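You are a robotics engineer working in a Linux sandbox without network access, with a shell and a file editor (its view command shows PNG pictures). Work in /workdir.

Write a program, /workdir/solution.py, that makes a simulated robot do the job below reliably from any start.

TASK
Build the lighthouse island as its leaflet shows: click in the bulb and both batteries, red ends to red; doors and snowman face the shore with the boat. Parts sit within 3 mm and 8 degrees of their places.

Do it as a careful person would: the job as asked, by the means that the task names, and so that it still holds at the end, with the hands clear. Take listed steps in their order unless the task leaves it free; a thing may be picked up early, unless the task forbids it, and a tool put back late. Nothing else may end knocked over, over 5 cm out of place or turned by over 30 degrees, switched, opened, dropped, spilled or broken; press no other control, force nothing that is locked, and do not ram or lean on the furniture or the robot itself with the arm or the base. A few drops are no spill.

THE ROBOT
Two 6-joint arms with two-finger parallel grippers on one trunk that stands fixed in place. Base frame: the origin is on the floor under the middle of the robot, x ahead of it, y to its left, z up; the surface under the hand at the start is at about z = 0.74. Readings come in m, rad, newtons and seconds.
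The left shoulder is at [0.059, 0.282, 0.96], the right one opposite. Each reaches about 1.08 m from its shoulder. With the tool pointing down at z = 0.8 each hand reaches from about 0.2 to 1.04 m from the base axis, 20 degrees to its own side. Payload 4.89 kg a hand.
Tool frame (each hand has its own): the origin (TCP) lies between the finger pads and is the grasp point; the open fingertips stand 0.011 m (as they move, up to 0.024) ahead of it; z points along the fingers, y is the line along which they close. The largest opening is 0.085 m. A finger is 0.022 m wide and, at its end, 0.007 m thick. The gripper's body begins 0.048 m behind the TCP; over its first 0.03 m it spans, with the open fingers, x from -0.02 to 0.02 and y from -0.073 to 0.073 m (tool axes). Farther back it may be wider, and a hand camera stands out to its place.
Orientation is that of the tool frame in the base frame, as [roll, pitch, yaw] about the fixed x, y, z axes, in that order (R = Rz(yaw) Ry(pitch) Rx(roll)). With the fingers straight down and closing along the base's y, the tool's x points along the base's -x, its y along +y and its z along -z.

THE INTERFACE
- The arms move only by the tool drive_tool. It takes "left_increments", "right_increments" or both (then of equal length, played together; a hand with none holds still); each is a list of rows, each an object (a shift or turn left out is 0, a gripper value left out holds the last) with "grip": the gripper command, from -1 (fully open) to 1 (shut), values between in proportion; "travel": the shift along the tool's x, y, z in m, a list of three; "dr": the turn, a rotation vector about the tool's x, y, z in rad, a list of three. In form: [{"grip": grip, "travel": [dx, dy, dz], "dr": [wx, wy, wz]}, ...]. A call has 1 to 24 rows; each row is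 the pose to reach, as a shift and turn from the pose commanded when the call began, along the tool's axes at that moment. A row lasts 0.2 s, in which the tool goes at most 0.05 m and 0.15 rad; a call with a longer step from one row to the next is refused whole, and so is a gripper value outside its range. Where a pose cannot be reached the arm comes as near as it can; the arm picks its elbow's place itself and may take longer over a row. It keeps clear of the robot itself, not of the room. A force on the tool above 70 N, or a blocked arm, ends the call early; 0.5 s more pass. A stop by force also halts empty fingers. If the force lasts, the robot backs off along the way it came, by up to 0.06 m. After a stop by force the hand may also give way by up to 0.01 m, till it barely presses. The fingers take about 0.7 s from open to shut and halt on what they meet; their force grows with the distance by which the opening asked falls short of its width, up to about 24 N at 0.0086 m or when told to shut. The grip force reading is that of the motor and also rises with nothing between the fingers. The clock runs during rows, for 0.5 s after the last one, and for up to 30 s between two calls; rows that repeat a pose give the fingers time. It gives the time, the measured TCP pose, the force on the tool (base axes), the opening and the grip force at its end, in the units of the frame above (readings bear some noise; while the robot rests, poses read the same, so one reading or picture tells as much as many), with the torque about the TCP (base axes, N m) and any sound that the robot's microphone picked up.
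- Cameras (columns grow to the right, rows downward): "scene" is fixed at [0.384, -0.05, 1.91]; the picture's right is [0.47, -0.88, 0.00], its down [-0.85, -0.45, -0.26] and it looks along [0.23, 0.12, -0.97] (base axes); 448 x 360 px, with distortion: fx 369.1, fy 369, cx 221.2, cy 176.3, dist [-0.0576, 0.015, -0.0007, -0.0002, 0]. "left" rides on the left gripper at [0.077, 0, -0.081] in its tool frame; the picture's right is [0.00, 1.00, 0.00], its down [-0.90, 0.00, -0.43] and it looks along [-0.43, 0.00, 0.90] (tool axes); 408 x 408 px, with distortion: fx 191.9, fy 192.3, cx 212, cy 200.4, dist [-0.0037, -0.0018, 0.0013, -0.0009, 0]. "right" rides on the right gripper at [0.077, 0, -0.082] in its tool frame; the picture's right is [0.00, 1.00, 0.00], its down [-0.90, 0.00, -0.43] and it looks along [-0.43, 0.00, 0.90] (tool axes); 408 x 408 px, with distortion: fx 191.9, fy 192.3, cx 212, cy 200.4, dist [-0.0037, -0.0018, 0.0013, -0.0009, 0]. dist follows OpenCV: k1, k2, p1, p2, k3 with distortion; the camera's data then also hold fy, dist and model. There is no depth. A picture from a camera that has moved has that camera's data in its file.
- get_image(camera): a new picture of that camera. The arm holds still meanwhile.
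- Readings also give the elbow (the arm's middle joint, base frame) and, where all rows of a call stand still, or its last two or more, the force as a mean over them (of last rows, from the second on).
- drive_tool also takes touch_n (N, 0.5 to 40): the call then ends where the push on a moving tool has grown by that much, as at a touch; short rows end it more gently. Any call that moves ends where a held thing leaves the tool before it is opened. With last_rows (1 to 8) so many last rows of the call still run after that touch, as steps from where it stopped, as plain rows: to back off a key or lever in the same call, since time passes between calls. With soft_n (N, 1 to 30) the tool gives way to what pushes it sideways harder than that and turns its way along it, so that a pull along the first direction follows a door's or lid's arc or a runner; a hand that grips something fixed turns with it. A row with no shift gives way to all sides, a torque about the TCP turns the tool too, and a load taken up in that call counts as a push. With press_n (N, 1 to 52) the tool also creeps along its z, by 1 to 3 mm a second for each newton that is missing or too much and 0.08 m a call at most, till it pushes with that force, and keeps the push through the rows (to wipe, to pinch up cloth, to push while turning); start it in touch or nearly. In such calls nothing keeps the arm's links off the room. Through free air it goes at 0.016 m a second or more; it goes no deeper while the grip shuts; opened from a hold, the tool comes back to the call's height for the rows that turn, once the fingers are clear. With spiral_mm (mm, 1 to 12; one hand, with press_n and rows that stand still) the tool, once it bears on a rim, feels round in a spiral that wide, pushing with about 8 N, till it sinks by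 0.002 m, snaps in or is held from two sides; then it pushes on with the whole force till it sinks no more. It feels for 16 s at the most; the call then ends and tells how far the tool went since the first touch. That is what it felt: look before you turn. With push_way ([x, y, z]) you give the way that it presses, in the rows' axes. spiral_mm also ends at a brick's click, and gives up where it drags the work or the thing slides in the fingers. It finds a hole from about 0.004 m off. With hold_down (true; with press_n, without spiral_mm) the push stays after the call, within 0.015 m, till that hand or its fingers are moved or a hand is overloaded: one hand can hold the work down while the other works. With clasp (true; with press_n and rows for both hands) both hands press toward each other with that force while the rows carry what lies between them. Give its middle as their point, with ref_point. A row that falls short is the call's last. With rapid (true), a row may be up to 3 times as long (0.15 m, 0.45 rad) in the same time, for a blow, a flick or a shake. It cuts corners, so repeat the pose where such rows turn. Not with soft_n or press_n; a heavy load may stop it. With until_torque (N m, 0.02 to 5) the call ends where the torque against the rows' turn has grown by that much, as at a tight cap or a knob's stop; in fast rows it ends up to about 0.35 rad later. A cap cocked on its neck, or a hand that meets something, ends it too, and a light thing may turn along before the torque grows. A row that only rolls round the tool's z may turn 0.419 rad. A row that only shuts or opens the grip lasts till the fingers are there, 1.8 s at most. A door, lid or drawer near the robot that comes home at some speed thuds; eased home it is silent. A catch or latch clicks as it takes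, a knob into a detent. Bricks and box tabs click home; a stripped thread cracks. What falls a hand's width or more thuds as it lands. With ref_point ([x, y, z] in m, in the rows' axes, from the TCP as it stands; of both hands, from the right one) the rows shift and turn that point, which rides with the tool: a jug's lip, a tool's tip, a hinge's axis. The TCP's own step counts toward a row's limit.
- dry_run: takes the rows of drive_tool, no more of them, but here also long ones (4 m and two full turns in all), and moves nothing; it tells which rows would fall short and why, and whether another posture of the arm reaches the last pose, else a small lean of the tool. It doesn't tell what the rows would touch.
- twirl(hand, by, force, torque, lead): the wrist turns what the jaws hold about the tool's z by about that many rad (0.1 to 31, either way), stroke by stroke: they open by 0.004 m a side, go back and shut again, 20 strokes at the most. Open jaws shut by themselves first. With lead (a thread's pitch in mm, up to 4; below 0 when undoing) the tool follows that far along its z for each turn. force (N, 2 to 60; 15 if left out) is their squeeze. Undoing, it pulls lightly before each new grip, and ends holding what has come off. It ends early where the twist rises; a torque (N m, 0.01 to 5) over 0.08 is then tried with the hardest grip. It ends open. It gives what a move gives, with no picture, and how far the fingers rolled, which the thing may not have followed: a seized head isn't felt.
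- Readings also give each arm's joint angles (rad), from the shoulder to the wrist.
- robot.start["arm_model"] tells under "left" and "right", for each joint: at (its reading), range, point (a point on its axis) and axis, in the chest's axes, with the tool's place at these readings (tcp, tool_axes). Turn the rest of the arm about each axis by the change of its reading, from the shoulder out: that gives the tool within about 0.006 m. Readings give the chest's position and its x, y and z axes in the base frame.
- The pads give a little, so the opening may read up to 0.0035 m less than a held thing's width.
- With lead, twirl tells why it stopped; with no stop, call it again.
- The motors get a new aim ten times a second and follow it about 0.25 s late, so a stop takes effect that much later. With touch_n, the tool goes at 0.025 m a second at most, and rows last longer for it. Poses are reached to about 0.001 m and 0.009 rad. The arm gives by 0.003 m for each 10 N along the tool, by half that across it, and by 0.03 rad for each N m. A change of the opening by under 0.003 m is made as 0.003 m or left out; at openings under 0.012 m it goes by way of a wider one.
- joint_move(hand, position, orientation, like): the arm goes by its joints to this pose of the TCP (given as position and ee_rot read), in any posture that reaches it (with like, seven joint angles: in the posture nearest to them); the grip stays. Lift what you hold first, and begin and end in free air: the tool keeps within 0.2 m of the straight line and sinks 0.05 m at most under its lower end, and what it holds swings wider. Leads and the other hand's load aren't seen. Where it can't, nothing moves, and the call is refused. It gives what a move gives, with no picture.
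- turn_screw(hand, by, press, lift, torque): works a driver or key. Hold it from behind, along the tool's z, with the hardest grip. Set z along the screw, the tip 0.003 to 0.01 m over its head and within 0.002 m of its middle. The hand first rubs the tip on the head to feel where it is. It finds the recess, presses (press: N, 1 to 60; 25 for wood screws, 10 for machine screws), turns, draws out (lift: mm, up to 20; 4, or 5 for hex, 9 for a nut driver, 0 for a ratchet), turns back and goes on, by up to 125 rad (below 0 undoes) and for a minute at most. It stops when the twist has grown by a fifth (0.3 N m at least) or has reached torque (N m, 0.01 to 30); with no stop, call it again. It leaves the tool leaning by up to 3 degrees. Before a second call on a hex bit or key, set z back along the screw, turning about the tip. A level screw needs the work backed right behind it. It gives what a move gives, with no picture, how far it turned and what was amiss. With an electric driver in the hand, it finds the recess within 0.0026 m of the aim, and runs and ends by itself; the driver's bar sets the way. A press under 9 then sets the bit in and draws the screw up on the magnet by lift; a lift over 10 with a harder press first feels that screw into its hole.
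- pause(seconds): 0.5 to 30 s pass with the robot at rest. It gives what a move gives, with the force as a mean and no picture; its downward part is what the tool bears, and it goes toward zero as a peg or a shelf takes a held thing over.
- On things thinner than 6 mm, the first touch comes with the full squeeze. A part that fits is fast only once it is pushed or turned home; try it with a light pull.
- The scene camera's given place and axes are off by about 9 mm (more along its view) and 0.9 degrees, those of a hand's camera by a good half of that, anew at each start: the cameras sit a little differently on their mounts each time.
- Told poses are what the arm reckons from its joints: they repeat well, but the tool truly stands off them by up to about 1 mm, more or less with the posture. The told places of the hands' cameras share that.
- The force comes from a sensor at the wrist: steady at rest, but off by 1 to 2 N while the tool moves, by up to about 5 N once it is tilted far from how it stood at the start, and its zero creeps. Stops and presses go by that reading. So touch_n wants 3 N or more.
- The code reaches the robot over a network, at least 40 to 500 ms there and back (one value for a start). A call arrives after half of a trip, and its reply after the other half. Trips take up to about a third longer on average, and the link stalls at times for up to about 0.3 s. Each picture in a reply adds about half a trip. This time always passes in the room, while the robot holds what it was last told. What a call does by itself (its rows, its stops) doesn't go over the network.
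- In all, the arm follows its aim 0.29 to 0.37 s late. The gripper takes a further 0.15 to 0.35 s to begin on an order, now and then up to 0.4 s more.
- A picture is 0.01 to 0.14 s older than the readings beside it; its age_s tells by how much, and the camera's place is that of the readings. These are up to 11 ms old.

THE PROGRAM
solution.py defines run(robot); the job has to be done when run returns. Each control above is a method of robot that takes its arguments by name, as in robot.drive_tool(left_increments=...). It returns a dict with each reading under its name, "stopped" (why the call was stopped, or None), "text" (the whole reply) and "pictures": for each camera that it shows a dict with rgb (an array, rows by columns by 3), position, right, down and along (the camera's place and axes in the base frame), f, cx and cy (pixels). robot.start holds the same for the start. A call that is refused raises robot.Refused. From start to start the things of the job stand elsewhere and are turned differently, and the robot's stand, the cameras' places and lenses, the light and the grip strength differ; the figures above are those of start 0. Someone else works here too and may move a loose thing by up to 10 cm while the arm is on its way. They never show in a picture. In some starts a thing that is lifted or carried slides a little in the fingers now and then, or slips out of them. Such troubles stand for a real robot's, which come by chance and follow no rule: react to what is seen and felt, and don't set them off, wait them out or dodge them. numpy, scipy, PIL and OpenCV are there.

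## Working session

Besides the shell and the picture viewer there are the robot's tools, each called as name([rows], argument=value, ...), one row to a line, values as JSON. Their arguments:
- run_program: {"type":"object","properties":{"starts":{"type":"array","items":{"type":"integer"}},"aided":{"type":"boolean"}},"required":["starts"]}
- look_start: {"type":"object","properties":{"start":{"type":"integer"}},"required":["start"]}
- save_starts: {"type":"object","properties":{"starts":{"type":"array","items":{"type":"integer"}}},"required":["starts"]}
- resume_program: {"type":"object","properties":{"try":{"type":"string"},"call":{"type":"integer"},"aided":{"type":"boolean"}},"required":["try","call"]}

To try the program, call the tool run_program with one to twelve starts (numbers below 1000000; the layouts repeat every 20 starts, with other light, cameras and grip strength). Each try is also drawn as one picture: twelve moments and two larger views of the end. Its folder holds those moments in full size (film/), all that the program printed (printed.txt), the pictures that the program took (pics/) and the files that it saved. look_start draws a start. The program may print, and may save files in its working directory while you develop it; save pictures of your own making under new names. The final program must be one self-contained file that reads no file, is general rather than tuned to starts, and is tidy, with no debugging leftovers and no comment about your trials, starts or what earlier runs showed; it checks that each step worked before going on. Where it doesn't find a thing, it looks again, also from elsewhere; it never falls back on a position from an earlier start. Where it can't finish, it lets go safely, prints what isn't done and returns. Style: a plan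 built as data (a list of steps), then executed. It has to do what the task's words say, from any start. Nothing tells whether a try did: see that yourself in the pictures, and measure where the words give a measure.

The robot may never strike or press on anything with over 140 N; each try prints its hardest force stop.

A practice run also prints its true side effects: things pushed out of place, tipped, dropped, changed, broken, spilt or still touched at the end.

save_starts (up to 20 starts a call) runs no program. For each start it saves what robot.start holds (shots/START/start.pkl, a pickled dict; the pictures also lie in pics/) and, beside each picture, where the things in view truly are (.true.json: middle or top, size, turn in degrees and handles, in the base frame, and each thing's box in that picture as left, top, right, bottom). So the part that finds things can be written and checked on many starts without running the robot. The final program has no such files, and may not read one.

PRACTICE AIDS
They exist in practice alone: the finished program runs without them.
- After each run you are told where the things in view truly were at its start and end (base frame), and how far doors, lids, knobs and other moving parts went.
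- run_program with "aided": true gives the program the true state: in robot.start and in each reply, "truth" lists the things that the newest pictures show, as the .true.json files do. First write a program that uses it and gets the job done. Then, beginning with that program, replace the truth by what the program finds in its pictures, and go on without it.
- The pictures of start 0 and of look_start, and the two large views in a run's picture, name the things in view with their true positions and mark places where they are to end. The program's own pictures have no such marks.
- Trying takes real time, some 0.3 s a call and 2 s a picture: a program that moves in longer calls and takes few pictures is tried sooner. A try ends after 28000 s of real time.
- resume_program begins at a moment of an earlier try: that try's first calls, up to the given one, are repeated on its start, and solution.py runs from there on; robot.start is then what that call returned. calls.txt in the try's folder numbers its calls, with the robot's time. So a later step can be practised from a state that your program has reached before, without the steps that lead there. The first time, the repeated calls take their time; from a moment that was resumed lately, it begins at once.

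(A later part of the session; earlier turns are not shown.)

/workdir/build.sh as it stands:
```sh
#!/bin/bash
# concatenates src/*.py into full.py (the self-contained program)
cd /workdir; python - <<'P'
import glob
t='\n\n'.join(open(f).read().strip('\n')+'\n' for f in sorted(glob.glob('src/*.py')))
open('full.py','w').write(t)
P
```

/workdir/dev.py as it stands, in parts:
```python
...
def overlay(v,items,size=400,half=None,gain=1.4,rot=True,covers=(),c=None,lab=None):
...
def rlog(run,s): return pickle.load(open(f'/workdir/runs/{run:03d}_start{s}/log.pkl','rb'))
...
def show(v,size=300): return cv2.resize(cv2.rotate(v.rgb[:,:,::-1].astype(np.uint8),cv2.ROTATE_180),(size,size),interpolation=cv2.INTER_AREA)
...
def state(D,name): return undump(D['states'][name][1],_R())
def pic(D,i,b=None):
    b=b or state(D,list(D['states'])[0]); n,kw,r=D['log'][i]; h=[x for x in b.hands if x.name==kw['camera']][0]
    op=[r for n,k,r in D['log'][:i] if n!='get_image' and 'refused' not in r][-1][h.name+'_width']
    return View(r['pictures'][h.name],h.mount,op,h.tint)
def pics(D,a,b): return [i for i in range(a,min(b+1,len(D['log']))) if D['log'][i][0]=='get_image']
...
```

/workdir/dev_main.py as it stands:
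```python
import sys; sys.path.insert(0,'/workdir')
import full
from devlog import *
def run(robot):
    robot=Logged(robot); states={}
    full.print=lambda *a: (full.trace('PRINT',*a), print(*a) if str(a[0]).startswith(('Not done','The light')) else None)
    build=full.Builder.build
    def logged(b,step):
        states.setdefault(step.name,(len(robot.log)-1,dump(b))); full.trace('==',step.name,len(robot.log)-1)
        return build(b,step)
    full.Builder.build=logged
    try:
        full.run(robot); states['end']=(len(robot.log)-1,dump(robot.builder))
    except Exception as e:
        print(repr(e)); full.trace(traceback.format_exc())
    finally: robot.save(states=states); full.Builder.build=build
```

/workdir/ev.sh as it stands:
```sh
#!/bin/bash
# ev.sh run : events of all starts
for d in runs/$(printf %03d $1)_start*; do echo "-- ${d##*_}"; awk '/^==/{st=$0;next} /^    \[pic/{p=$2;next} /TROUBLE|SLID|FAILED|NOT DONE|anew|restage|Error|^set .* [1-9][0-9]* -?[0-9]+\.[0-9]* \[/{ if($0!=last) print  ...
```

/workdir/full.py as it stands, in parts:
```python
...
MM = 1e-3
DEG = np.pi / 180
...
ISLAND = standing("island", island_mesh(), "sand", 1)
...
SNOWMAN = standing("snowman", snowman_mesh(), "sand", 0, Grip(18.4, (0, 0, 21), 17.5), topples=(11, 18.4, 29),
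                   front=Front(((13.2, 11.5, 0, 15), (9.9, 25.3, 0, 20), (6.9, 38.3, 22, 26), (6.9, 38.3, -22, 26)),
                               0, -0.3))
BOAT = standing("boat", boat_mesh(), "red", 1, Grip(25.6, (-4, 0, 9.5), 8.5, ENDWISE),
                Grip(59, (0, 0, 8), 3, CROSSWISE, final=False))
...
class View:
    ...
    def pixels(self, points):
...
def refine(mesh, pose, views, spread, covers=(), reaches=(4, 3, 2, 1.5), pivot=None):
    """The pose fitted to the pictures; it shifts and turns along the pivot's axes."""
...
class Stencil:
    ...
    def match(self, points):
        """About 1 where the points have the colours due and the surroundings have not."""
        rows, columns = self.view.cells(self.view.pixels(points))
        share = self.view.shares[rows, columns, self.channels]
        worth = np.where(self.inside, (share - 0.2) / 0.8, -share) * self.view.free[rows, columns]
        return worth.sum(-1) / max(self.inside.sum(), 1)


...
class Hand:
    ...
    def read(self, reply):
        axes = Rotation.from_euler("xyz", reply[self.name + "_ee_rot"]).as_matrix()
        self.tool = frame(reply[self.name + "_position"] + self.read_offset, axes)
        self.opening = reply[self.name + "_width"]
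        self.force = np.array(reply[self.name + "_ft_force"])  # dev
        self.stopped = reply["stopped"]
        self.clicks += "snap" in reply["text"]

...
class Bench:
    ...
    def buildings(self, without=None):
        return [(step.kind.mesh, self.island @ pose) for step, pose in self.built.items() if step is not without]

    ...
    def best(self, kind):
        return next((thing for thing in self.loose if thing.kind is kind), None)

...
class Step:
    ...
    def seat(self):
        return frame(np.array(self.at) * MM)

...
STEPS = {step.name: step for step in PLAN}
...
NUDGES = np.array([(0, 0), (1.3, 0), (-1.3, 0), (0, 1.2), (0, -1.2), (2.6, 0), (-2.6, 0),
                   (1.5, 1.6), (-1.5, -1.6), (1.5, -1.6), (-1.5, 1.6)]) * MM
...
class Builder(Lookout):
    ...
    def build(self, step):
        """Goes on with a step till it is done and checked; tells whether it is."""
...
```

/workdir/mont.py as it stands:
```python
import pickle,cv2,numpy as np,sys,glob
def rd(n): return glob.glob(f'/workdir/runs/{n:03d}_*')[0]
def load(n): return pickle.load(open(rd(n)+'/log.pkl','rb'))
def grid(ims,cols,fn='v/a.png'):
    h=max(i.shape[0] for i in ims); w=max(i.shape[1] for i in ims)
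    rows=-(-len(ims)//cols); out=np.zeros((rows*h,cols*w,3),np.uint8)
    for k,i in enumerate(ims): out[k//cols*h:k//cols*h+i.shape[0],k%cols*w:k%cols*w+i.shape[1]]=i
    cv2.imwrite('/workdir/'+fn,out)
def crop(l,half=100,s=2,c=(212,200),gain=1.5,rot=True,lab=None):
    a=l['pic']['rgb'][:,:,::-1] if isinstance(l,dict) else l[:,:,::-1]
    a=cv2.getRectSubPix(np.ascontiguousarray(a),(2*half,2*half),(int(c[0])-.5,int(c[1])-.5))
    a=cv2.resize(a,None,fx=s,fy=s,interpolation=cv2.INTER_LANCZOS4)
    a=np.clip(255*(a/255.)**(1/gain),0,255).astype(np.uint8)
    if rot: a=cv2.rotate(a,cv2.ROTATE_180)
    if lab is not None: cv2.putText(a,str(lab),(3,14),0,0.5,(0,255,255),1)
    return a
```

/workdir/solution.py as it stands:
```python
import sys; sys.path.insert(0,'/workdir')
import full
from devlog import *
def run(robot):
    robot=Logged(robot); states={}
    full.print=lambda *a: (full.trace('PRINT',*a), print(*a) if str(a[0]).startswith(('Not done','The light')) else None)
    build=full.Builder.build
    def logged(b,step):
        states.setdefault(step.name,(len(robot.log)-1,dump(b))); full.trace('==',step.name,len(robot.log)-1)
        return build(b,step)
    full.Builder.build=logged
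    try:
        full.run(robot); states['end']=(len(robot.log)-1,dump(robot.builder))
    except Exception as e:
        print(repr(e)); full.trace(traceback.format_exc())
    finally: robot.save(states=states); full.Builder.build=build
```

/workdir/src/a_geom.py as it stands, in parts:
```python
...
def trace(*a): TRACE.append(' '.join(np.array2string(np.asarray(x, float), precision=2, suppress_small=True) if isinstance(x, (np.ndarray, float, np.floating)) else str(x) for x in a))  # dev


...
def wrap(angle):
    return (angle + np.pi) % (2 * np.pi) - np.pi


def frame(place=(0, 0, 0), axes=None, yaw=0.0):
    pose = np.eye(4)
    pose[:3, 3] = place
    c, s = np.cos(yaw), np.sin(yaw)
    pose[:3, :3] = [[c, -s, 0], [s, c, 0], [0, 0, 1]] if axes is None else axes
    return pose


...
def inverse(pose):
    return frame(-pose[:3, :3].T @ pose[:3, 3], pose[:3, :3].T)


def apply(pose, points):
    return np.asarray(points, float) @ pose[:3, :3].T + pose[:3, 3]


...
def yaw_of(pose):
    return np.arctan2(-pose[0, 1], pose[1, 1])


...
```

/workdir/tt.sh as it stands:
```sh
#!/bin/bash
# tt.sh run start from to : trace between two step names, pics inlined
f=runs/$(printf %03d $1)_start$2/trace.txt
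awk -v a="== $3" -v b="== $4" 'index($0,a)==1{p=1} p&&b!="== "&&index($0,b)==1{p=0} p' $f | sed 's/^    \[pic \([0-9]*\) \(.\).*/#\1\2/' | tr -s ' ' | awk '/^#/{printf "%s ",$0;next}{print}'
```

```bash
cd /workdir && cat > mkfinal.sh <<'P'
#!/bin/bash
# writes final.py: the sources without the dev lines
cd /workdir; ./build.sh; grep -v '  # dev$' full.py > final.py; python -c "import final" && python -m pyflakes final.py 2>/dev/null; awk 'length>120{print FILENAME": "FNR": "length}' final.py
P
chmod +x mkfinal.sh; ./mkfinal.sh; cp final.py final_v1.py
./ev.sh 17 16; grep -c "^lag" runs/017_*/trace.txt | tr '\n' ' '
```

```text
final.py: 673: 123
final.py: 829: 121
final.py: 846: 124
final.py: 986: 122
final.py: 1061: 123
final.py: 1195: 121
final.py: 1434: 121
final.py: 1450: 123
final.py: 1540: 123
final.py: 1700: 124
final.py: 1719: 121
-- start10
-- start12
 back battery 48 #62: set back battery 1 11.91 [0.15 0.23] [-0.9 -0.1 0.7] True 0 -0.22
 back battery 48 #65: set back battery 2 5.35 [0.33 0.12] [0.2 0.6 1.1] True 0 -0.22
-- start13
 back battery 48 #59: gain 0.15 [-0.48 2.42 -0. ] SLID
 back battery 48 #62: set back battery 1 12.23 [-0.4 -0.35] [-0.3 0.5 0.5] True 0 -0.12
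 back battery 48 #65: set back battery 2 6.91 [0.35 0.38] [0.4 0.6 0.4] True 0 -0.12
 boat 346 #360: set boat 1 3.52 [-0.01 -0.29] [ 1. -0.6 1.1] True 2 -0.21
 boat 346 #363: set boat 2 3.51 [-0.35 0.19] [ 0.7 -0.1 0.7] True 2 -0.21
 boat 346 #366: set boat 3 3.51 [-0.16 -0.14] [ 0.2 -0.2 1.3] True 2 -0.21
 boat 346 #369: set boat 4 -0.11 [-0.18 -0.02] [-0.8 -0.3 4.8] False 2 -0.21
-- start14
 back battery 48 #62: set back battery 1 11.76 [0.18 0.17] [ 0.8 -0.2 1.5] True 0 -0.15
 back battery 48 #65: set back battery 2 5.72 [-0.19 -0.2 ] [0.1 0. 0.8] True 0 -0.15
 front battery 82 #84: TROUBLE the battery is not where it was
 front battery 82 #97: gain 0.06 [-0.87 1.64 6.07] SLID
 front battery 82 #97: TROUBLE the front battery has turned in the fingers
 pane 273 #273: restage pane left 3.95 [0.52 0.14]
 pane 273 #276: TROUBLE the pane is not where it was
 snowman 361 #382: set snowman 1 7.93 [-0.1 -0.73] [-0.3 -0.5 1.5] True 2 10.11
 snowman 361 #385: set snowman 2 0.16 [-0.31 0.43] [0.6 1.2 0.7] True 2 10.11
 boat 388 #388: TROUBLE the boat cannot be got at
-- start15
 boat 331 #344: set boat 1 -0.03 [0.04 0.09] [-1.1 0.9 1.4] True 0 0.13
-- start16
 front battery 70 #84: set front battery 1 11.22 [-0.05 -0.16] [-0.3 -1.4 -0.4] True 0 -0.12
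 front battery 70 #87: set front battery 2 5.54 [0.02 0.24] [ 0. -0.6 -0.6] True 0 -0.12
 gallery 207 #220: set gallery 1 6.75 [ 0.32 -0.05] [ 0.1 -0.9 0.5] True 1 20.03
 gallery 207 #223: set gallery 2 6.78 [-0.13 -0.01] [-0.2 -0.6 0.4] True 1 20.03
 gallery 207 #226: set gallery 3 6.96 [-0.01 -0.17] [ 0.6 -1.4 0.7] True 1 20.03
 gallery 207 #229: set gallery 4 6.86 [0.4 0.01] [ 0. -1.3 0.3] True 1 20.03
 gallery 207 #232: set gallery 5 -0.01 [-0.4 -0.54] [ 0.9 -1.4 0.3] True 1 20.03
 snowman 336 #353: TROUBLE the snowman is out of place
 snowman 336 #370: TROUBLE the snowman is not where it was
 snowman 336 #434: TROUBLE the snowman cannot be got at
 snowman 336 #512: restage snowman right 5.15 [ 0.52 -0.4 ]
 snowman 336 #516: TROUBLE the snowman is not where it was
 snowman 336 #641: TROUBLE no snowman is to be seen
-- start17
 bulb 210 #218: gain 0.42 [-0.51 -2.09 0. ] SLID
 pane 234 #253: gain 0.15 [-0.08 -1.4 -0. ] SLID
-- start18
 widest ring 125 #140: gain 0.44 [ 0.24 -4.63 0. ] SLID
 narrow ring 172 #177: TROUBLE the narrow ring slipped out of the fingers
 bulb 219 #219: restage bulb left 2.25 [0.52 0.4 ]
 boat 348 #362: set boat 1 4.07 [ 0.25 -0.32] [0.3 0.4 0.7] True 2 -0.15
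 boat 348 #365: set boat 2 4.03 [0.09 0.13] [0.5 0.7 1.2] True 2 -0.15
 boat 348 #368: set boat 3 3.66 [-0.26 -0.41] [0. 0.5 1. ] True 2 -0.15
 boat 348 #371: set boat 4 4.14 [-0.11 -0.08] [1.3 0.5 0.9] True 2 -0.15
 boat 348 #374: set boat 5 3.88 [-0.24 -0. ] [0.1 0.2 0.7] True 2 -0.15
 boat 348 #377: set boat 6 3.65 [ 0.23 -0.15] [0.5 0.9 1.8] True 2 -0.15
 boat 348 #380: set boat 7 3.24 [-0.15 0.15] [ 0.2 0.6 -0.1] True 2 -0.15
 boat 348 #383: set boat 8 4.12 [0.1 0.01] [0. 0.9 1.5] True 2 -0.15
 boat 348 #386: set boat 9 4.4 [-0.21 0.05] [0.2 0.6 1.7] True 2 -0.15
 boat 348 #389: set boat 10 2.83 [-0.06 -0.2 ] [ 0.4 0.5 -0.2] True 2 -0.15
-- start19
-- start7
 front battery 70 #83: set front battery 1 12.14 [0.5 0.26] [ 0.1 -0.3 0.4] True 1 0.07
 front battery 70 #86: set front battery 2 5.61 [0.88 0.29] [ 0.5 0. -0.1] True 1 0.07
-- start8
 snowman 315 #334: set snowman 1 6.39 [-0.71 -0.33] [-0.3 0.7 -0.2] True 2 9.74
 snowman 315 #337: set snowman 2 0.09 [0.71 0.32] [-0.3 -0.2 5.9] False 2 9.74
-- start9
 cottage 93 #111: set cottage 1 21.34 [-0.31 0.57] [0.1 0.1 1. ] True 1 0.06
 cottage 93 #114: set cottage 2 21.37 [-0.32 0.1 ] [0.2 0.1 1. ] True 1 0.06
 cottage 93 #117: set cottage 3 21.14 [-0.48 0.4 ] [ 0.6 -0.2 0.1] True 1 0.06
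 cottage 93 #120: set cottage 4 21.22 [0.18 0.37] [ 0.2 -0.5 0.1] True 1 0.06
 cottage 93 #123: set cottage 5 21.4 [-0.24 0.35] [0.3 0.3 1.6] True 1 0.06
 cottage 93 #126: set cottage 6 21.39 [-0.06 -0.06] [ 0.1 -0.2 1.7] True 1 0.06
 cottage 93 #129: set cottage 7 21.24 [0.41 0.11] [ 0.4 -0.1 0.9] True 1 0.06
 cottage 93 #132: set cottage 8 21.18 [0.32 0.23] [0.7 0.4 1. ] True 1 0.06
 cottage 93 #135: set cottage 9 21.26 [0. 0.03] [-0.2 0.5 1.4] True 1 0.06
 cottage 93 #138: set cottage 10 21.48 [-0.09 -0.32] [0.1 0. 0.3] True 1 0.06
 cottage 93 #138: TROUBLE the cottage does not go in
 cottage 93 #156: island anew 0.46 [ 0.49 -16.83] -1.06
 cottage 93 #156: TROUBLE the island has been moved
 boat 395 #410: set boat 1 6.16 [0.39 0.17] [ 0.4 -0.6 0.6] True 1 -0.2
 boat 395 #413: set boat 2 6.13 [0.67 0.04] [-0.2 -0.2 1.1] True 1 -0.2
 boat 395 #416: set boat 3 0.32 [0.53 0.14] [ 0.5 -0.5 1.2] True 1 -0.2
runs/017_start10/trace.txt:8 runs/017_start12/trace.txt:9 runs/017_start13/trace.txt:8 runs/017_start14/trace.txt:13 runs/017_start15/trace.txt:8 runs/017_start16/trace.txt:17 runs/017_start17/trace.txt:6 runs/017_start18/trace.txt:7 runs/017_start19/trace.txt:6 runs/017_start7/trace.txt:6 runs/017_start8/trace.txt:6 runs/017_start9/trace.txt:8 
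```

```bash
cd /workdir && ./tt.sh 17 16 snowman "" | cut -c1-200 | head -48; ./tt.sh 17 9 cottage roof | cut -c1-150 | grep -v "^#[0-9]*. load" | head -14; grep -h "^lag" runs/017_*/trace.txt | awk '{print $2}' | sort | uniq -c;  grep -h "^lag [12]" runs/017_*/trace.txt | head
```

```text
== snowman 336
#338r refind snowman 0.6 [ 1.48 -0.95] 0.
front snowman 0.51 322.89 0.92
route right 1.1 67.89 10. 0. 14.
#340r refind snowman 0.59 [-0.2 0.06] 0.
gripped snowman 18.4 [0.09 0.14 0.18] [-1.4 -0.3 0.4]
#343r held [0.02 0.12 0. ] 0.74
#345r load 0.76
island [-0.06 1.39] -0.23 0.69
#348r load 0.75
set snowman 0 -0.34 [0.32 0.07] [-0.9 -0.8 0.4] True 1 9.96
#351r island [-0.19 -0.18] 0.05 0.72
front snowman 0.84 319.93 0.56
check snowman [ 0.63 0.17 -40.07] 0.83
#353r island [0.21 0.17] 0.01 0.66
front snowman 0.6 321.5 0.56
check snowman [ 0.48 0.23 -38.5 ] 0.82
PRINT snowman: the snowman is out of place
TROUBLE the snowman is out of place
route right 1.3 80.91 20. 0. 14.
#355r refind snowman 0.36 [-0.12 -0.37] -0.
gripped snowman 18.8 [0.11 0.18 0.04] [-0.8 -1.1 -0.2]
#358r held [ 0.65 0.03 -0. ] 0.66
#360r load 0.74
island [ 0.22 -0.27] -0.02 0.52
#363r load 0.71
set snowman 0 -0.1 [-0.36 0.24] [-1.3 -1. 0.7] True 1 20.1
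#366r island [-0.26 0.11] -0.02 0.63
front snowman 1.42 352.45 0.92
check snowman [ 0.46 -0.24 -7.55] 0.83
#368r island [ 0.01 -0.02] 0. 0.68
front snowman 1.33 353.02 0.9
check snowman [ 0.39 -0.28 -6.98] 0.83
PRINT snowman: the snowman is out of place
TROUBLE the snowman is out of place
route right 1.12 97.39 20. 0. 14.
#370r refind snowman 0.23 [0.04 0.18] 0.
PRINT snowman: the snowman is not where it was
TROUBLE the snowman is not where it was
#372r #374r #376r #378r #380r #382r #384r #386r #388r #390r #392r lag 0 [-0.19 -0.11 1.78] [-0.21 -0.11 -0.18]
lag 1 [-0.2 0.21 1.68] [-0.21 -0.11 -0.18]
#397l #399l #401l #403l #405l #407l #409l #411l #413l #416r #418r #420r #422r #424r #426r #428r #430r #432r #434r PRINT snowman: the snowman cannot be got at
TROUBLE the snowman cannot be got at
#436r #438r #440r #442r #444r #446r #448r #450r #452r #454r #456r #459l #461l #463l #465l #467l #469l #471l #473l #475l #478r #480r #482r #484r #486r #488r #490r #492r PRINT snowman: the snowman canno
TROUBLE the snowman cannot be got at
#494r #496r #498r #500r #502r #504r #506r #508r #510r #512r restage snowman right 5.15 [ 0.52 -0.4 ]
lag 0 [-0.29 0.62 -1.7 ] [ 0.71 0.89 -0.53]
lag 1 [-0.4 0.68 -1.64] [ 0.71 0.77 -0.53]
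== cottage 93
lag 0 [ 1.28 -1.86 -1.76] [-0.21 0.12 -0.32]
lag 1 [ 1.18 -1.76 -1.96] [-0.21 0.11 -0.21]
#98r refind cottage 0.6 [-1.36 -0.08] 0.03
front cottage 1.34 0. 0.8
route right 2.55 -36.55 -0. 0. 14.
#100r refind cottage 0.72 [ 0.13 -0.12] 0.04
gripped cottage 60.1 [-0.21 0.11 -1.19] [0. 0.1 0.5]
#103r held [-0.09 0.5 0.17] 0.78
island [-0.05 0.32] 0.52 0.67
set cottage 0 21.43 [-0.59 0.26] [0.4 0.4 0.9] True 1 0.06
set cottage 1 21.34 [-0.31 0.57] [0.1 0.1 1. ] True 1 0.06
set cottage 2 21.37 [-0.32 0.1 ] [0.2 0.1 1. ] True 1 0.06
set cottage 3 21.14 [-0.48 0.4 ] [ 0.6 -0.2 0.1] True 1 0.06
     52 0
     49 1
      1 2
lag 1 [ 0.33 -0.37  5.91] [0.02 0.11 0.26]
lag 1 [-0.79  0.64  6.48] [ 0.09 -0.23  0.34]
lag 1 [0.94 0.4  1.7 ] [-0.    0.   -0.26]
lag 1 [ 0.31 -0.8  10.22] [ 0.02  0.52 -0.07]
lag 1 [-0.2  -0.41  5.06] [0.21 0.   0.08]
lag 1 [0.41 0.12 5.57] [-0.21  0.12 -0.34]
lag 1 [-1.4   0.93 -2.04] [-0.09  0.11  0.09]
lag 1 [0.72 0.19 9.79] [0.26 0.12 0.41]
lag 1 [ 0.02 -0.33  5.56] [ 0.38 -0.17  0.24]
lag 1 [ 0.34 -0.32  5.59] [-0.15  0.11 -0.3 ]
```

View /workdir/runs/017_start16/film.png

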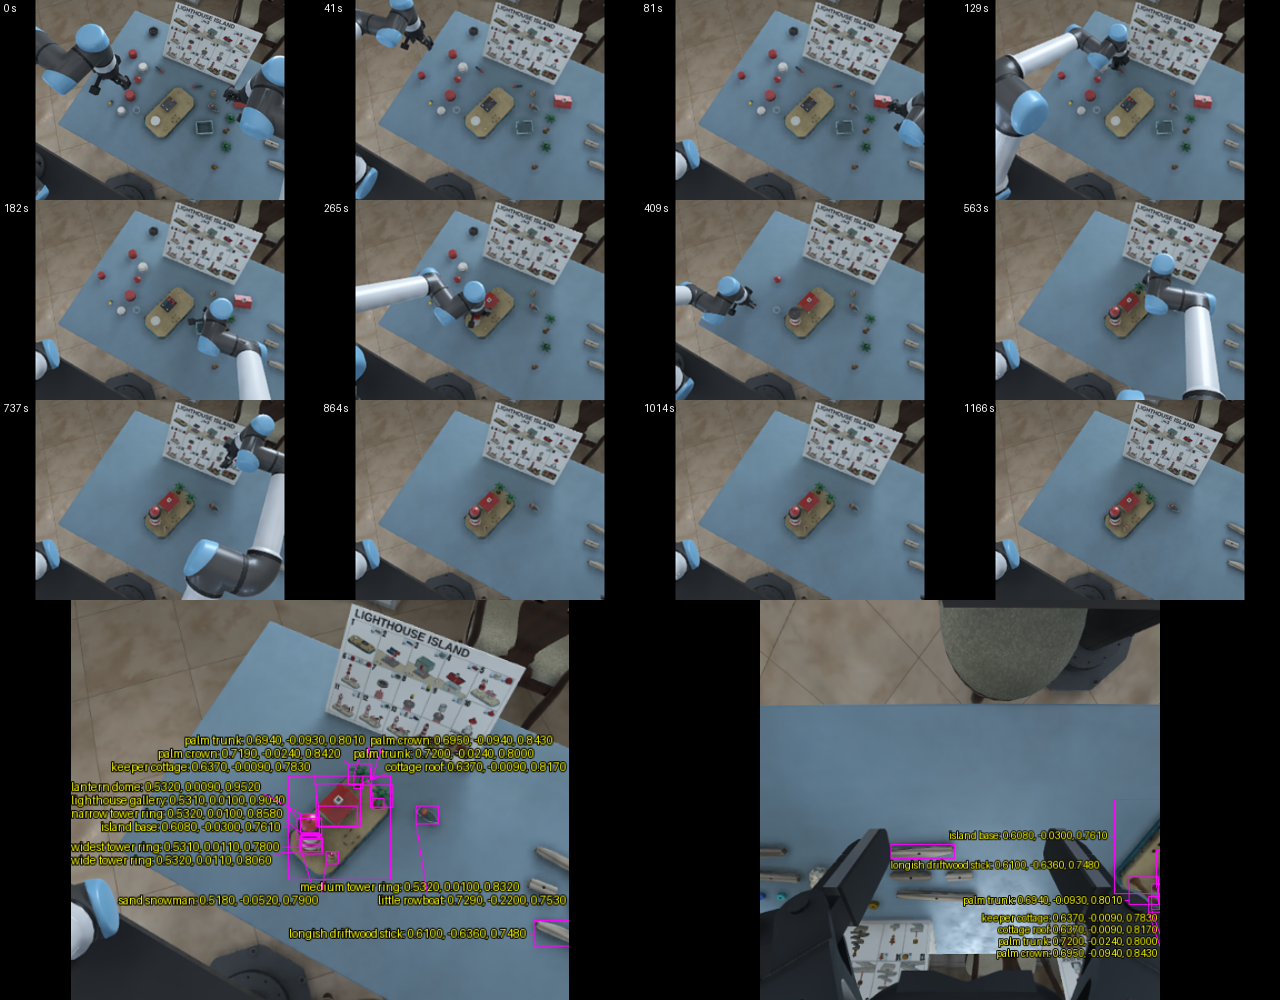

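```bash
cd /workdir && python - <<'P'
from dev import *
D=rlog(17,16); L=D['log']
for i in range(370,len(L)):
    n,kw,r=L[i]
    if n=='drive_tool':
        h=[k for k in kw if 'increments' in k][0].split('_')[0]
        f=np.linalg.norm(r[h+'_ft_force'])
        if f>3 or r['stopped'] or 'heard' in r['text'] or r[h+'_position'][1]<-0.62: print(i,h,r[h+'_position'],np.round(np.array(r[h+'_ee_rot'])/DEG),round(f,1),r[h+'_elbow'],r['stopped'])
b=state(D,'snowman'); out=[]
for i in (338,351,366,370): 
    v=pic(D,i,b); th=b.bench.best(SNOWMAN); T=th.pose if i==338 else b.bench.island@STEPS['snowman'].seat
    c=np.round(v.pixels(apply(T,SNOWMAN.mesh.middle))).astype(int); out.append(overlay(v,[],size=330,half=48,c=c,lab=i))
for i in (432,434,512,516): out.append(show(pic(D,i,b),330))
grid(out,4)
P
```

```text
513 right [0.702, -0.8326, 0.8119] [-179.   29.  -71.] 7.8 [0.3219, -0.6891, 1.1589] None
514 right [0.7019, -0.8325, 0.8119] [-179.   29.  -71.] 8.0 [0.3219, -0.6891, 1.1589] None
515 right [0.7018, -0.8322, 0.8114] [-180.   29.  -71.] 12.9 [0.323, -0.689, 1.1569] None
517 right [0.7098, -0.817, 0.926] [ 179.   -1. -165.] 7.4 [0.2738, -0.6009, 1.2801] None
518 right [0.7099, -0.8172, 0.9261] [ 178.   -1. -165.] 7.8 [0.2738, -0.6009, 1.2801] None
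519 right [0.7073, -0.8159, 0.9345] [-179.   -0. -165.] 3.7 [0.267, -0.5928, 1.289] None
```

View /workdir/v/a.png

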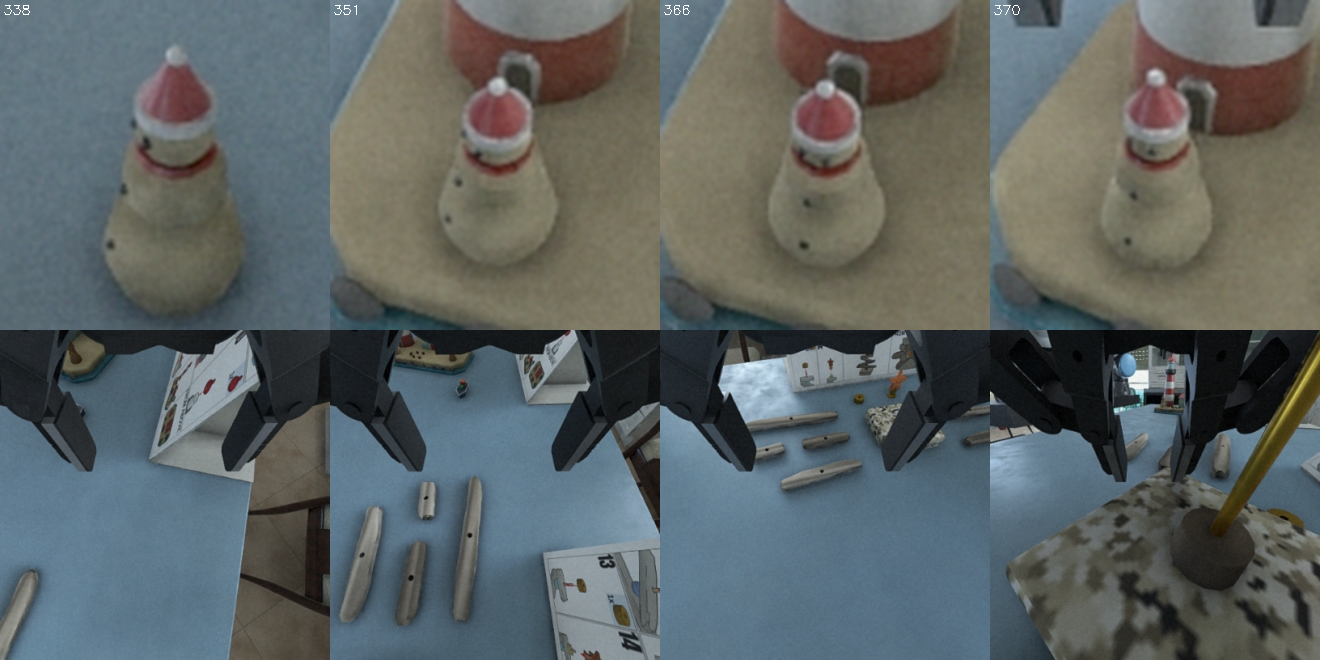

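```bash
cd /workdir && cat > t27.py <<'P'
import re,glob,sys
for run in map(int,sys.argv[2:]):
  for d in sorted(glob.glob(f'runs/{run:03d}_start*')):
    T=open(d+'/trace.txt').read().split('== ')
    for blk in T[1:]:
        if re.match(sys.argv[1],blk):
            L=[re.sub(r'\s+',' ',l) for l in blk.split('\n')]
            g=lambda k:[l for l in L if l.startswith(k)]
            r=g('route'); sets=[l.split('[')[0].split() for l in g('set ')]
            if not r: continue
            r=r[-1].split()
            print(d.split('start')[1],L[0][:9],r[1][0],'lean',r[4],'turn',r[5],g('refind')[-1].split(' ',2)[2],'|',g('held')[-1][5:],'|',(g('island ')+g('under'))[0][5:],'|',[float(s[-1]) for s in sets][:6],'|',g('check')[-1].split('[')[1] if g('check') else '')
P
python t27.py boat 17; python t27.py "(back|front) batt" 17 | cut -c1-175
python - <<'P'
from dev import *
out=[]
for s,ii in ((18,(352,355,357,359)),(13,(350,353,355,357))):
    D=rlog(17,s); b=state(D,'boat'); P=pics(D,D['states']['boat'][0],D['states']['boat'][0]+16)[-4:]; P=pics(D,D['states']['boat'][0]+1,D['states']['boat'][0]+20)[:4]
    for k,i in enumerate(P):
        v=pic(D,i,b); T=b.bench.best(BOAT).pose if k<2 else b.bench.island@STEPS['boat'].seat
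        c=np.round(v.pixels(apply(T,BOAT.mesh.middle))).astype(int); out.append(overlay(v,[(ISLAND.mesh,b.bench.island)] if k==2 else [],size=330,half=55,c=c,lab=i))
grid(out,4)
P
```

```text
10 boat 335 l lean -0. turn 0. 0.63 [ 0.2 -0.11] -0.69 | [0.42 0.09 0.85] 0.75 | d [-0.2 0.08] -0.14 0.59 | [-0.21] |  0.23 -0.17 -0.16] 0.85
12 boat 344 r lean -0. turn 0. 0.47 [-0.35 0.67] 0.12 | [-0.06 0.4 0.19] 0.74 | d [-1.45 -0.63] -0.13 0.69 | [-0.07] |  0.45 0.16 -0.13] 0.78
13 boat 346 r lean -0. turn 0. 0.64 [1.28 0.54] -0.2 | [ 0.37 -0.08 0.06] 0.76 | d [ 0.94 -0.39] -0.09 0.56 | [3.46, 3.52, 3.51, 3.51, -0.11] | -0.16 -0.01 1.02] 0.87
15 boat 331 r lean -0. turn 0. 0.52 [-0.28 0.63] 0.2 | [ 0. -0.32 -0.3 ] 0.56 | d [ 0.16 -0.23] -0.14 0.62 | [5.95, -0.03] |  0.87 -0.22 -0.72] 0.84
17 boat 347 r lean -0. turn 0. 0.57 [-0.21 0.19] 0.15 | [-0.17 0.53 0.25] 0.69 | d [0.68 0.51] 0.33 0.6 | [0.16] |  0.37 -0.21 0.09] 0.84
18 boat 348 r lean -0. turn 0. 0.69 [ 0.39 -1.27] 0.23 | [0.35 0.15 0.29] 0.83 | d [-1.15 -1.81] -0.53 0.71 | [3.76, 4.07, 4.03, 3.66, 4.14, 3.88] |  2.22 0.03 -2.01] 0.9
19 boat 339 r lean -0. turn 0. 0.63 [-0.53 0.18] -0.16 | [-0.34 -0.28 -0.5 ] 0.75 | d [0.35 0.26] -0.1 0.55 | [-0.39] | -0.41 0.15 -0.25] 0.86
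7 boat 338 r lean -0. turn 0. 0.5 [-0.36 0.25] -0.81 | [ 0.11 -0.3 -0.14] 0.67 | d [ 0.23 -0.01] -0.04 0.58 | [0.17] | -0.13 0.2 -0.55] 0.83
8 boat 340 r lean -0. turn 0. 0.45 [0.14 0.53] 0.41 | [-0.19 -0.1 0.11] 0.7 | d [-1.37 -0.29] -0.11 0.53 | [0.25] | 0.32 0.03 0.17] 0.72
9 boat 395 r lean -0. turn 0. 0.55 [2.92 1.57] 0.54 | [0.06 0.43 0.26] 0.74 | d [-0.75 1.27] 0.31 0.53 | [6.11, 6.16, 6.13, 0.32] |  0.36 -0.32 0.39] 0.71
10 back batt l lean 20. turn 0. 0.54 [ 2.04 -0.66] 0.49 | [-0.3 0.19 -0.27] 0.62 | d [ 0.97 -0.39] -0.15 0.68 | [5.85] | -0.2 0.43 0.45] 0.65
10 front bat l lean -0. turn 0. 0.56 [ 1.13 -0.01] -0.23 | [-0.37 0.09 -0.1 ] 0.6 | d [0.09 0.38] -0.05 0.75 | [5.86] | -0.48 -0.2 -0.28] 0.72
12 back batt l lean -0. turn 0. 0.46 [1.24 1.14] 0.63 | [-0.15 0.15 -0. ] 0.39 | d [ 0.61 -0.01] -0.14 0.74 | [11.38, 11.91, 5.35] | -0.01 0.73 0.08] 0.62
12 front bat l lean -0. turn 0. 0.52 [-0.03 0.21] 0.65 | [-0.08 0.24 -0.31] 0.62 | d [0.08 0.96] -0.04 0.67 | [5.74] | -0.6 -0.04 -0. ] 0.6
13 back batt r lean -0. turn 0. 0.52 [ 0.49 -2.37] -1.44 | [-0.22 0.09 -0.05] 0.56 | d [-0.33 -0.01] -0.07 0.77 | [13.3, 12.23, 6.91] | -0.38 0.75 1.24] 0.69
13 front bat l lean -0. turn 0. 0.72 [ 0.4 -0.07] -0.37 | [-0.28 0.15 -0.18] 0.68 | d [-1.1 1.03] -0.12 0.76 | [5.76] | -0.43 -0.3 0.56] 0.68
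14 back batt l lean -0. turn 0. 0.72 [-0.49 1.69] 0.9 | [-0.43 -0.17 0.31] 0.6 | d [-0.85 0.25] 0.16 0.8 | [11.15, 11.76, 5.72] | -0.25 0.3 -0.46] 0.74
14 front bat r lean -0. turn 0. 0.56 [-1.16 1.84] -1.3 | [-0.52 0.14 -0.23] 0.72 | d [-0.32 -0.9 ] -0.01 0.7 | [11.44, 5.54] | -0.56 0.06 -0.68] 0.79
15 back batt l lean 20. turn 0. 0.62 [ 0.07 -0.27] 0.17 | [-0.39 0.16 -0.15] 0.71 | d [1.26 0.63] 0.43 0.69 | [6.21] | -0.61 0.26 0.2 ] 0.77
15 front bat l lean -0. turn 0. 0.75 [0.73 2.64] 1.38 | [ 0.17 -0.15 0.4 ] 0.75 | d [-0.59 0.04] 0. 0.72 | [5.84] | -0.35 -0.12 -0.03] 0.79
16 back batt r lean -0. turn 0. 0.65 [-0.71 0.31] 0.06 | [ 0.04 -0.06 0.46] 0.75 | d [ 0.12 -0.32] -0.04 0.67 | [5.82] | -0.21 0.36 -0.04] 0.72
16 front bat l lean -0. turn 0. 0.55 [ 2.79 -0.51] -0.64 | [ 0.54 0.14 -0.19] 0.5 | d [-0.64 -0.28] -0.54 0.53 | [11.02, 11.22, 5.54] | -0.47 -0.72 -0.5 ] 0.57
17 back batt r lean -0. turn 0. 0.57 [-0.55 -0.13] 0.33 | [-0.43 0.08 -0.18] 0.75 | d [ 0.14 -0.24] 0. 0.8 | [5.98] | -0.14 0.12 0.08] 0.76
17 front bat l lean -0. turn 0. 0.65 [ 0.54 -0.38] -0.04 | [-0.04 -0.06 0.08] 0.75 | d [-0.34 0. ] -0.35 0.8 | [6.05] | -0.42 -0.33 -0.3 ] 0.58
18 back batt r lean -0. turn 0. 0.61 [-1.23 -2.1 ] -0.45 | [-0.45 -0.19 0.31] 0.69 | d [-0.11 -0.09] 0.03 0.77 | [5.71] | -0.51 -0.44 -0.02] 0.77
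18 front bat r lean 20. turn 0. 0.62 [-0.2 -2.15] -0.45 | [-0.06 -0.06 0.33] 0.81 | d [ 0.08 -0.25] 0.01 0.71 | [5.23] | -0.5 -0.26 -0.09] 0.69
19 back batt r lean 20. turn 0. 0.56 [-1.12 -0.16] 0.82 | [ 0.08 -0.16 0.24] 0.79 | d [-0.1 0.4] 0.06 0.74 | [6.96] |  2.32 -0.09 1.01] 0.62
19 front bat l lean -0. turn 0. 0.57 [0.33 1. ] -0.35 | [1.18 0.01 0.14] 0.57 | d [-0.62 0.52] 0.15 0.71 | [5.59] | -0.53 -0.54 -0.35] 0.66
7 back batt r lean -0. turn 0. 0.67 [-0.12 -0.24] -0.42 | [ 0.11 -0.13 -0.01] 0.65 | d [0.18 0.16] 0.01 0.81 | [7.5] | -0.21 -0.02 -0.02] 0.69
7 front bat r lean -0. turn 0. 0.65 [-1.27 -0.79] 0.02 | [ 0.26 -0.01 0.14] 0.7 | d [ 0.44 -0.04] -0.02 0.77 | [11.36, 12.14, 5.61] | -0.25 -0.27 -0.43] 0.77
8 back batt r lean -0. turn 0. 0.36 [0.64 0.72] -0.67 | [ 0.56 -0.12 0.25] 0.4 | d [0.37 0.2 ] -0.09 0.66 | [5.36] | -0.56 -0.04 -0.84] 0.59
8 front bat r lean -0. turn 0. 0.51 [ 0.11 -0.1 ] -0.19 | [ 0.18 0.23 -0.26] 0.57 | d [-0.8 0.07] 0.07 0.7 | [5.65] | -0.51 -0.41 0.59] 0.6
9 back batt r lean 20. turn 0. 0.46 [-1.14 1.25] 1.99 | [-0.21 0.09 -0.09] 0.64 | d [-0.4 -0.5] -0.04 0.69 | [5.81] | -0.38 0.63 -0.25] 0.59
9 front bat l lean -0. turn 0. 0.65 [ 1.88 -0.52] -0.93 | [-0.35 0.22 -0.22] 0.58 | d [0.61 0.26] -0.37 0.78 | [6.18] | -0.38 -0.1 0.16] 0.62
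```

View /workdir/v/a.png

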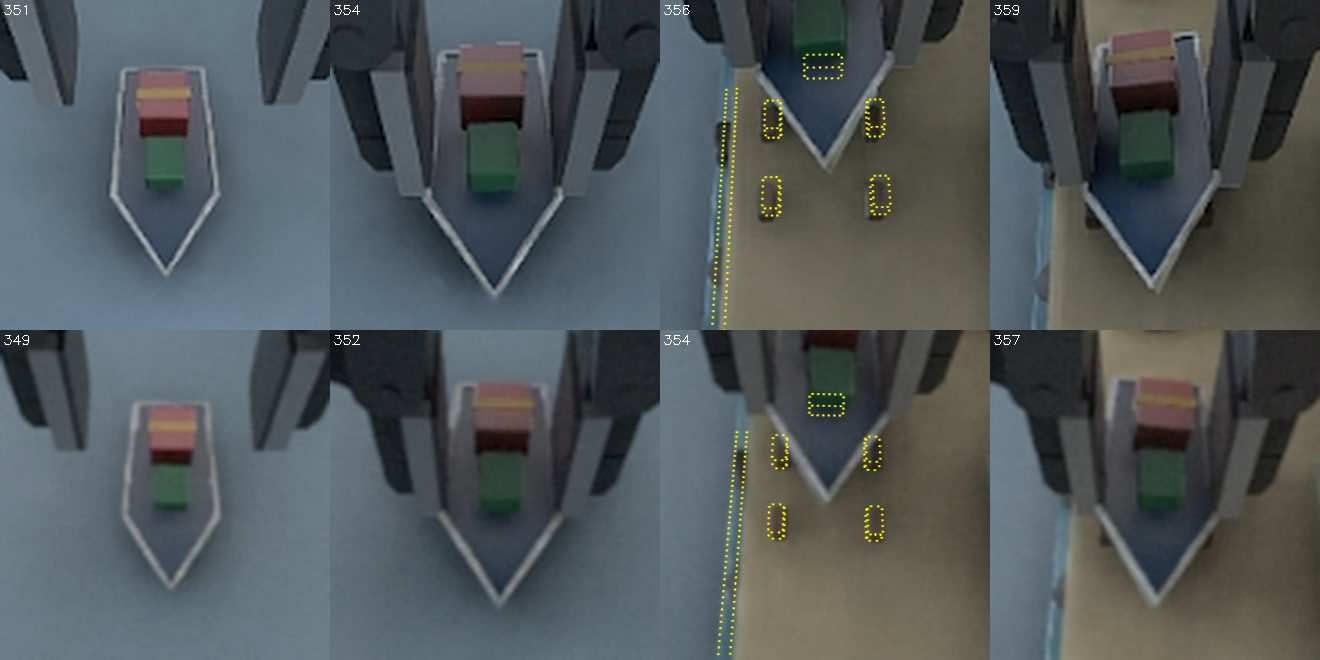

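```bash
cd /workdir && cat > t28.py <<'P'
from dev import *
import re,sys
def near_fit(v,I,seat,cov,sig):
    class W:  # view with outline weights falling off from the seat
        def __getattr__(s,n): return getattr(v,n)
        def outline(s,mesh,pose,covers=(),spacing=2.5):
            o=v.outline(mesh,pose,covers,spacing); d=np.linalg.norm(o.points[:,:2]-seat[:2],axis=1)
            return o._replace(weight=o.weight*(0.03+np.exp(-(d/sig)**2)))
    return refine(ISLAND.mesh,I,[W()],(0.002,0.002,0,0,0,0.008),cov,(2,1.5,1.5),I@frame(seat))
for run,S in ((17,(7,8,9,10,12,13,14,15,16,17,18,19)),):
  for s in S:
    D=rlog(run,s); T=open(f'runs/{run:03d}_start{s}/trace.txt').read().split('== ')
    for blk in T[1:]:
        name=' '.join(blk.split('\n')[0].split()[:-1])
        if not re.match(sys.argv[1],name) or 'set ' not in blk: continue
        L=blk.split('\n'); k0=[k for k,l in enumerate(L) if l.startswith('set '+name+' 0')][-1]
        k=[j for j in range(k0) if L[j].startswith('island [')][-1]; i=[int(l.split()[1]) for l in L[:k] if l.startswith('    [pic')][-1]
        ih=[int(L[j-1].split()[1]) for j in range(k0) if L[j].startswith('held')][-1]
        n=len([l for l in L[k0:] if l.startswith('set ')]); b=state(D,name); v=pic(D,i,b); st=STEPS[name]
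        cov=b.bench.buildings()
        tool=pic(D,[int(l.split()[1]) for l in L[:k0] if l.startswith('    [pic')][-1],b).tool
        cov.append((st.kind.mesh,v.tool@inverse(tool)@b.bench.island@st.seat))
        I=refine(ISLAND.mesh,b.bench.island,[v],(0.003,0.003,0,0,0,0.02),cov); J=near_fit(v,I,st.seat[:3,3],cov,0.035)
        d=(J@st.seat-I@st.seat)[:3,3]@frame(yaw=yaw_of(v.tool))[:3,:2]/MM
        print(s,name[:9],'rel yaw %4.0f'%(wrap(yaw_of(v.tool)-yaw_of(I))/DEG),'nudge',NUDGES[n-1]/MM if n>1 else '-','local',d.round(2),'%.2f'%((yaw_of(J)-yaw_of(I))/DEG))
P
python t28.py "(back|front) batt|boat|snow"
```

```text
7 back batt rel yaw   -0 nudge - local [0.02 0.03] -0.01
7 front bat rel yaw    0 nudge [-1.3  0. ] local [ 0.04 -0.01] -0.00
7 snowman rel yaw  -15 nudge - local [ 0.04 -0.01] 0.01
7 boat rel yaw    0 nudge - local [-0.04  0.04] 0.02
8 back batt rel yaw  180 nudge - local [-0.04 -0.11] 0.03
8 front bat rel yaw    0 nudge - local [-0.11  0.09] 0.02
8 snowman rel yaw  120 nudge [-1.3  0. ] local [-0.03 -0.04] -0.00
8 boat rel yaw   -0 nudge - local [ 0.05 -0.01] 0.04
9 back batt rel yaw    0 nudge - local [-0.16  0.01] 0.05
9 front bat rel yaw    1 nudge - local [-0.04  0.06] 0.01
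9 snowman rel yaw  135 nudge - local [-0.04 -0.  ] 0.01
9 boat rel yaw  179 nudge [0.  1.2] local [-0.12  0.06] 0.02
10 back batt rel yaw    0 nudge - local [-0.    0.04] -0.02
10 front bat rel yaw -180 nudge - local [ 0.   -0.17] -0.02
10 snowman rel yaw   60 nudge - local [ 0.07 -0.1 ] 0.00
10 boat rel yaw  179 nudge - local [0.01 0.05] 0.07
12 back batt rel yaw    0 nudge [-1.3  0. ] local [-0.    0.09] -0.05
12 front bat rel yaw -180 nudge - local [-0.05  0.08] -0.03
12 snowman rel yaw   75 nudge - local [0.03 0.11] -0.02
12 boat rel yaw    0 nudge - local [-0.01 -0.03] 0.04
13 back batt rel yaw    0 nudge [-1.3  0. ] local [-0.16 -0.05] 0.01
13 front bat rel yaw    0 nudge - local [-0.11  0.03] -0.04
13 snowman rel yaw   75 nudge - local [0.   0.08] -0.02
13 boat rel yaw -179 nudge [ 0.  -1.2] local [-0.05 -0.01] -0.02
14 back batt rel yaw   -1 nudge [-1.3  0. ] local [ 0.01 -0.02] 0.01
14 front bat rel yaw -180 nudge - local [-0.02  0.1 ] -0.02
14 snowman rel yaw   90 nudge [-1.3  0. ] local [-0.01  0.06] -0.00
15 back batt rel yaw   -1 nudge - local [-0.14  0.04] 0.03
15 front bat rel yaw   -0 nudge - local [-0.06 -0.06] 0.03
15 snowman rel yaw  120 nudge - local [-0.02 -0.03] -0.01
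15 boat rel yaw    0 nudge [1.3 0. ] local [-0.02  0.02] 0.01
16 back batt rel yaw   -0 nudge - local [ 0.26 -0.01] -0.08
16 front bat rel yaw    0 nudge [-1.3  0. ] local [-0.74 -0.02] 0.13
16 snowman rel yaw  134 nudge - local [-0.1  -0.12] -0.02
17 back batt rel yaw   -0 nudge - local [-0.02  0.11] -0.05
17 front bat rel yaw    0 nudge - local [-0.11  0.08] -0.01
17 snowman rel yaw   75 nudge - local [-0.01 -0.02] 0.02
17 boat rel yaw    0 nudge - local [0.03 0.03] 0.02
18 back batt rel yaw -180 nudge - local [0.   0.12] 0.01
18 front bat rel yaw   -0 nudge - local [ 0.03 -0.04] 0.01
18 snowman rel yaw   90 nudge - local [ 0.03 -0.08] -0.01
18 boat rel yaw -180 nudge [-1.5  1.6] local [-0.04  0.07] 0.07
19 back batt rel yaw   -0 nudge - local [0.01 0.03] 0.01
19 front bat rel yaw   -1 nudge - local [ 0.01 -0.06] 0.04
19 snowman rel yaw  120 nudge - local [-0.05 -0.07] 0.01
19 boat rel yaw    1 nudge - local [-0.01  0.01] -0.00
```

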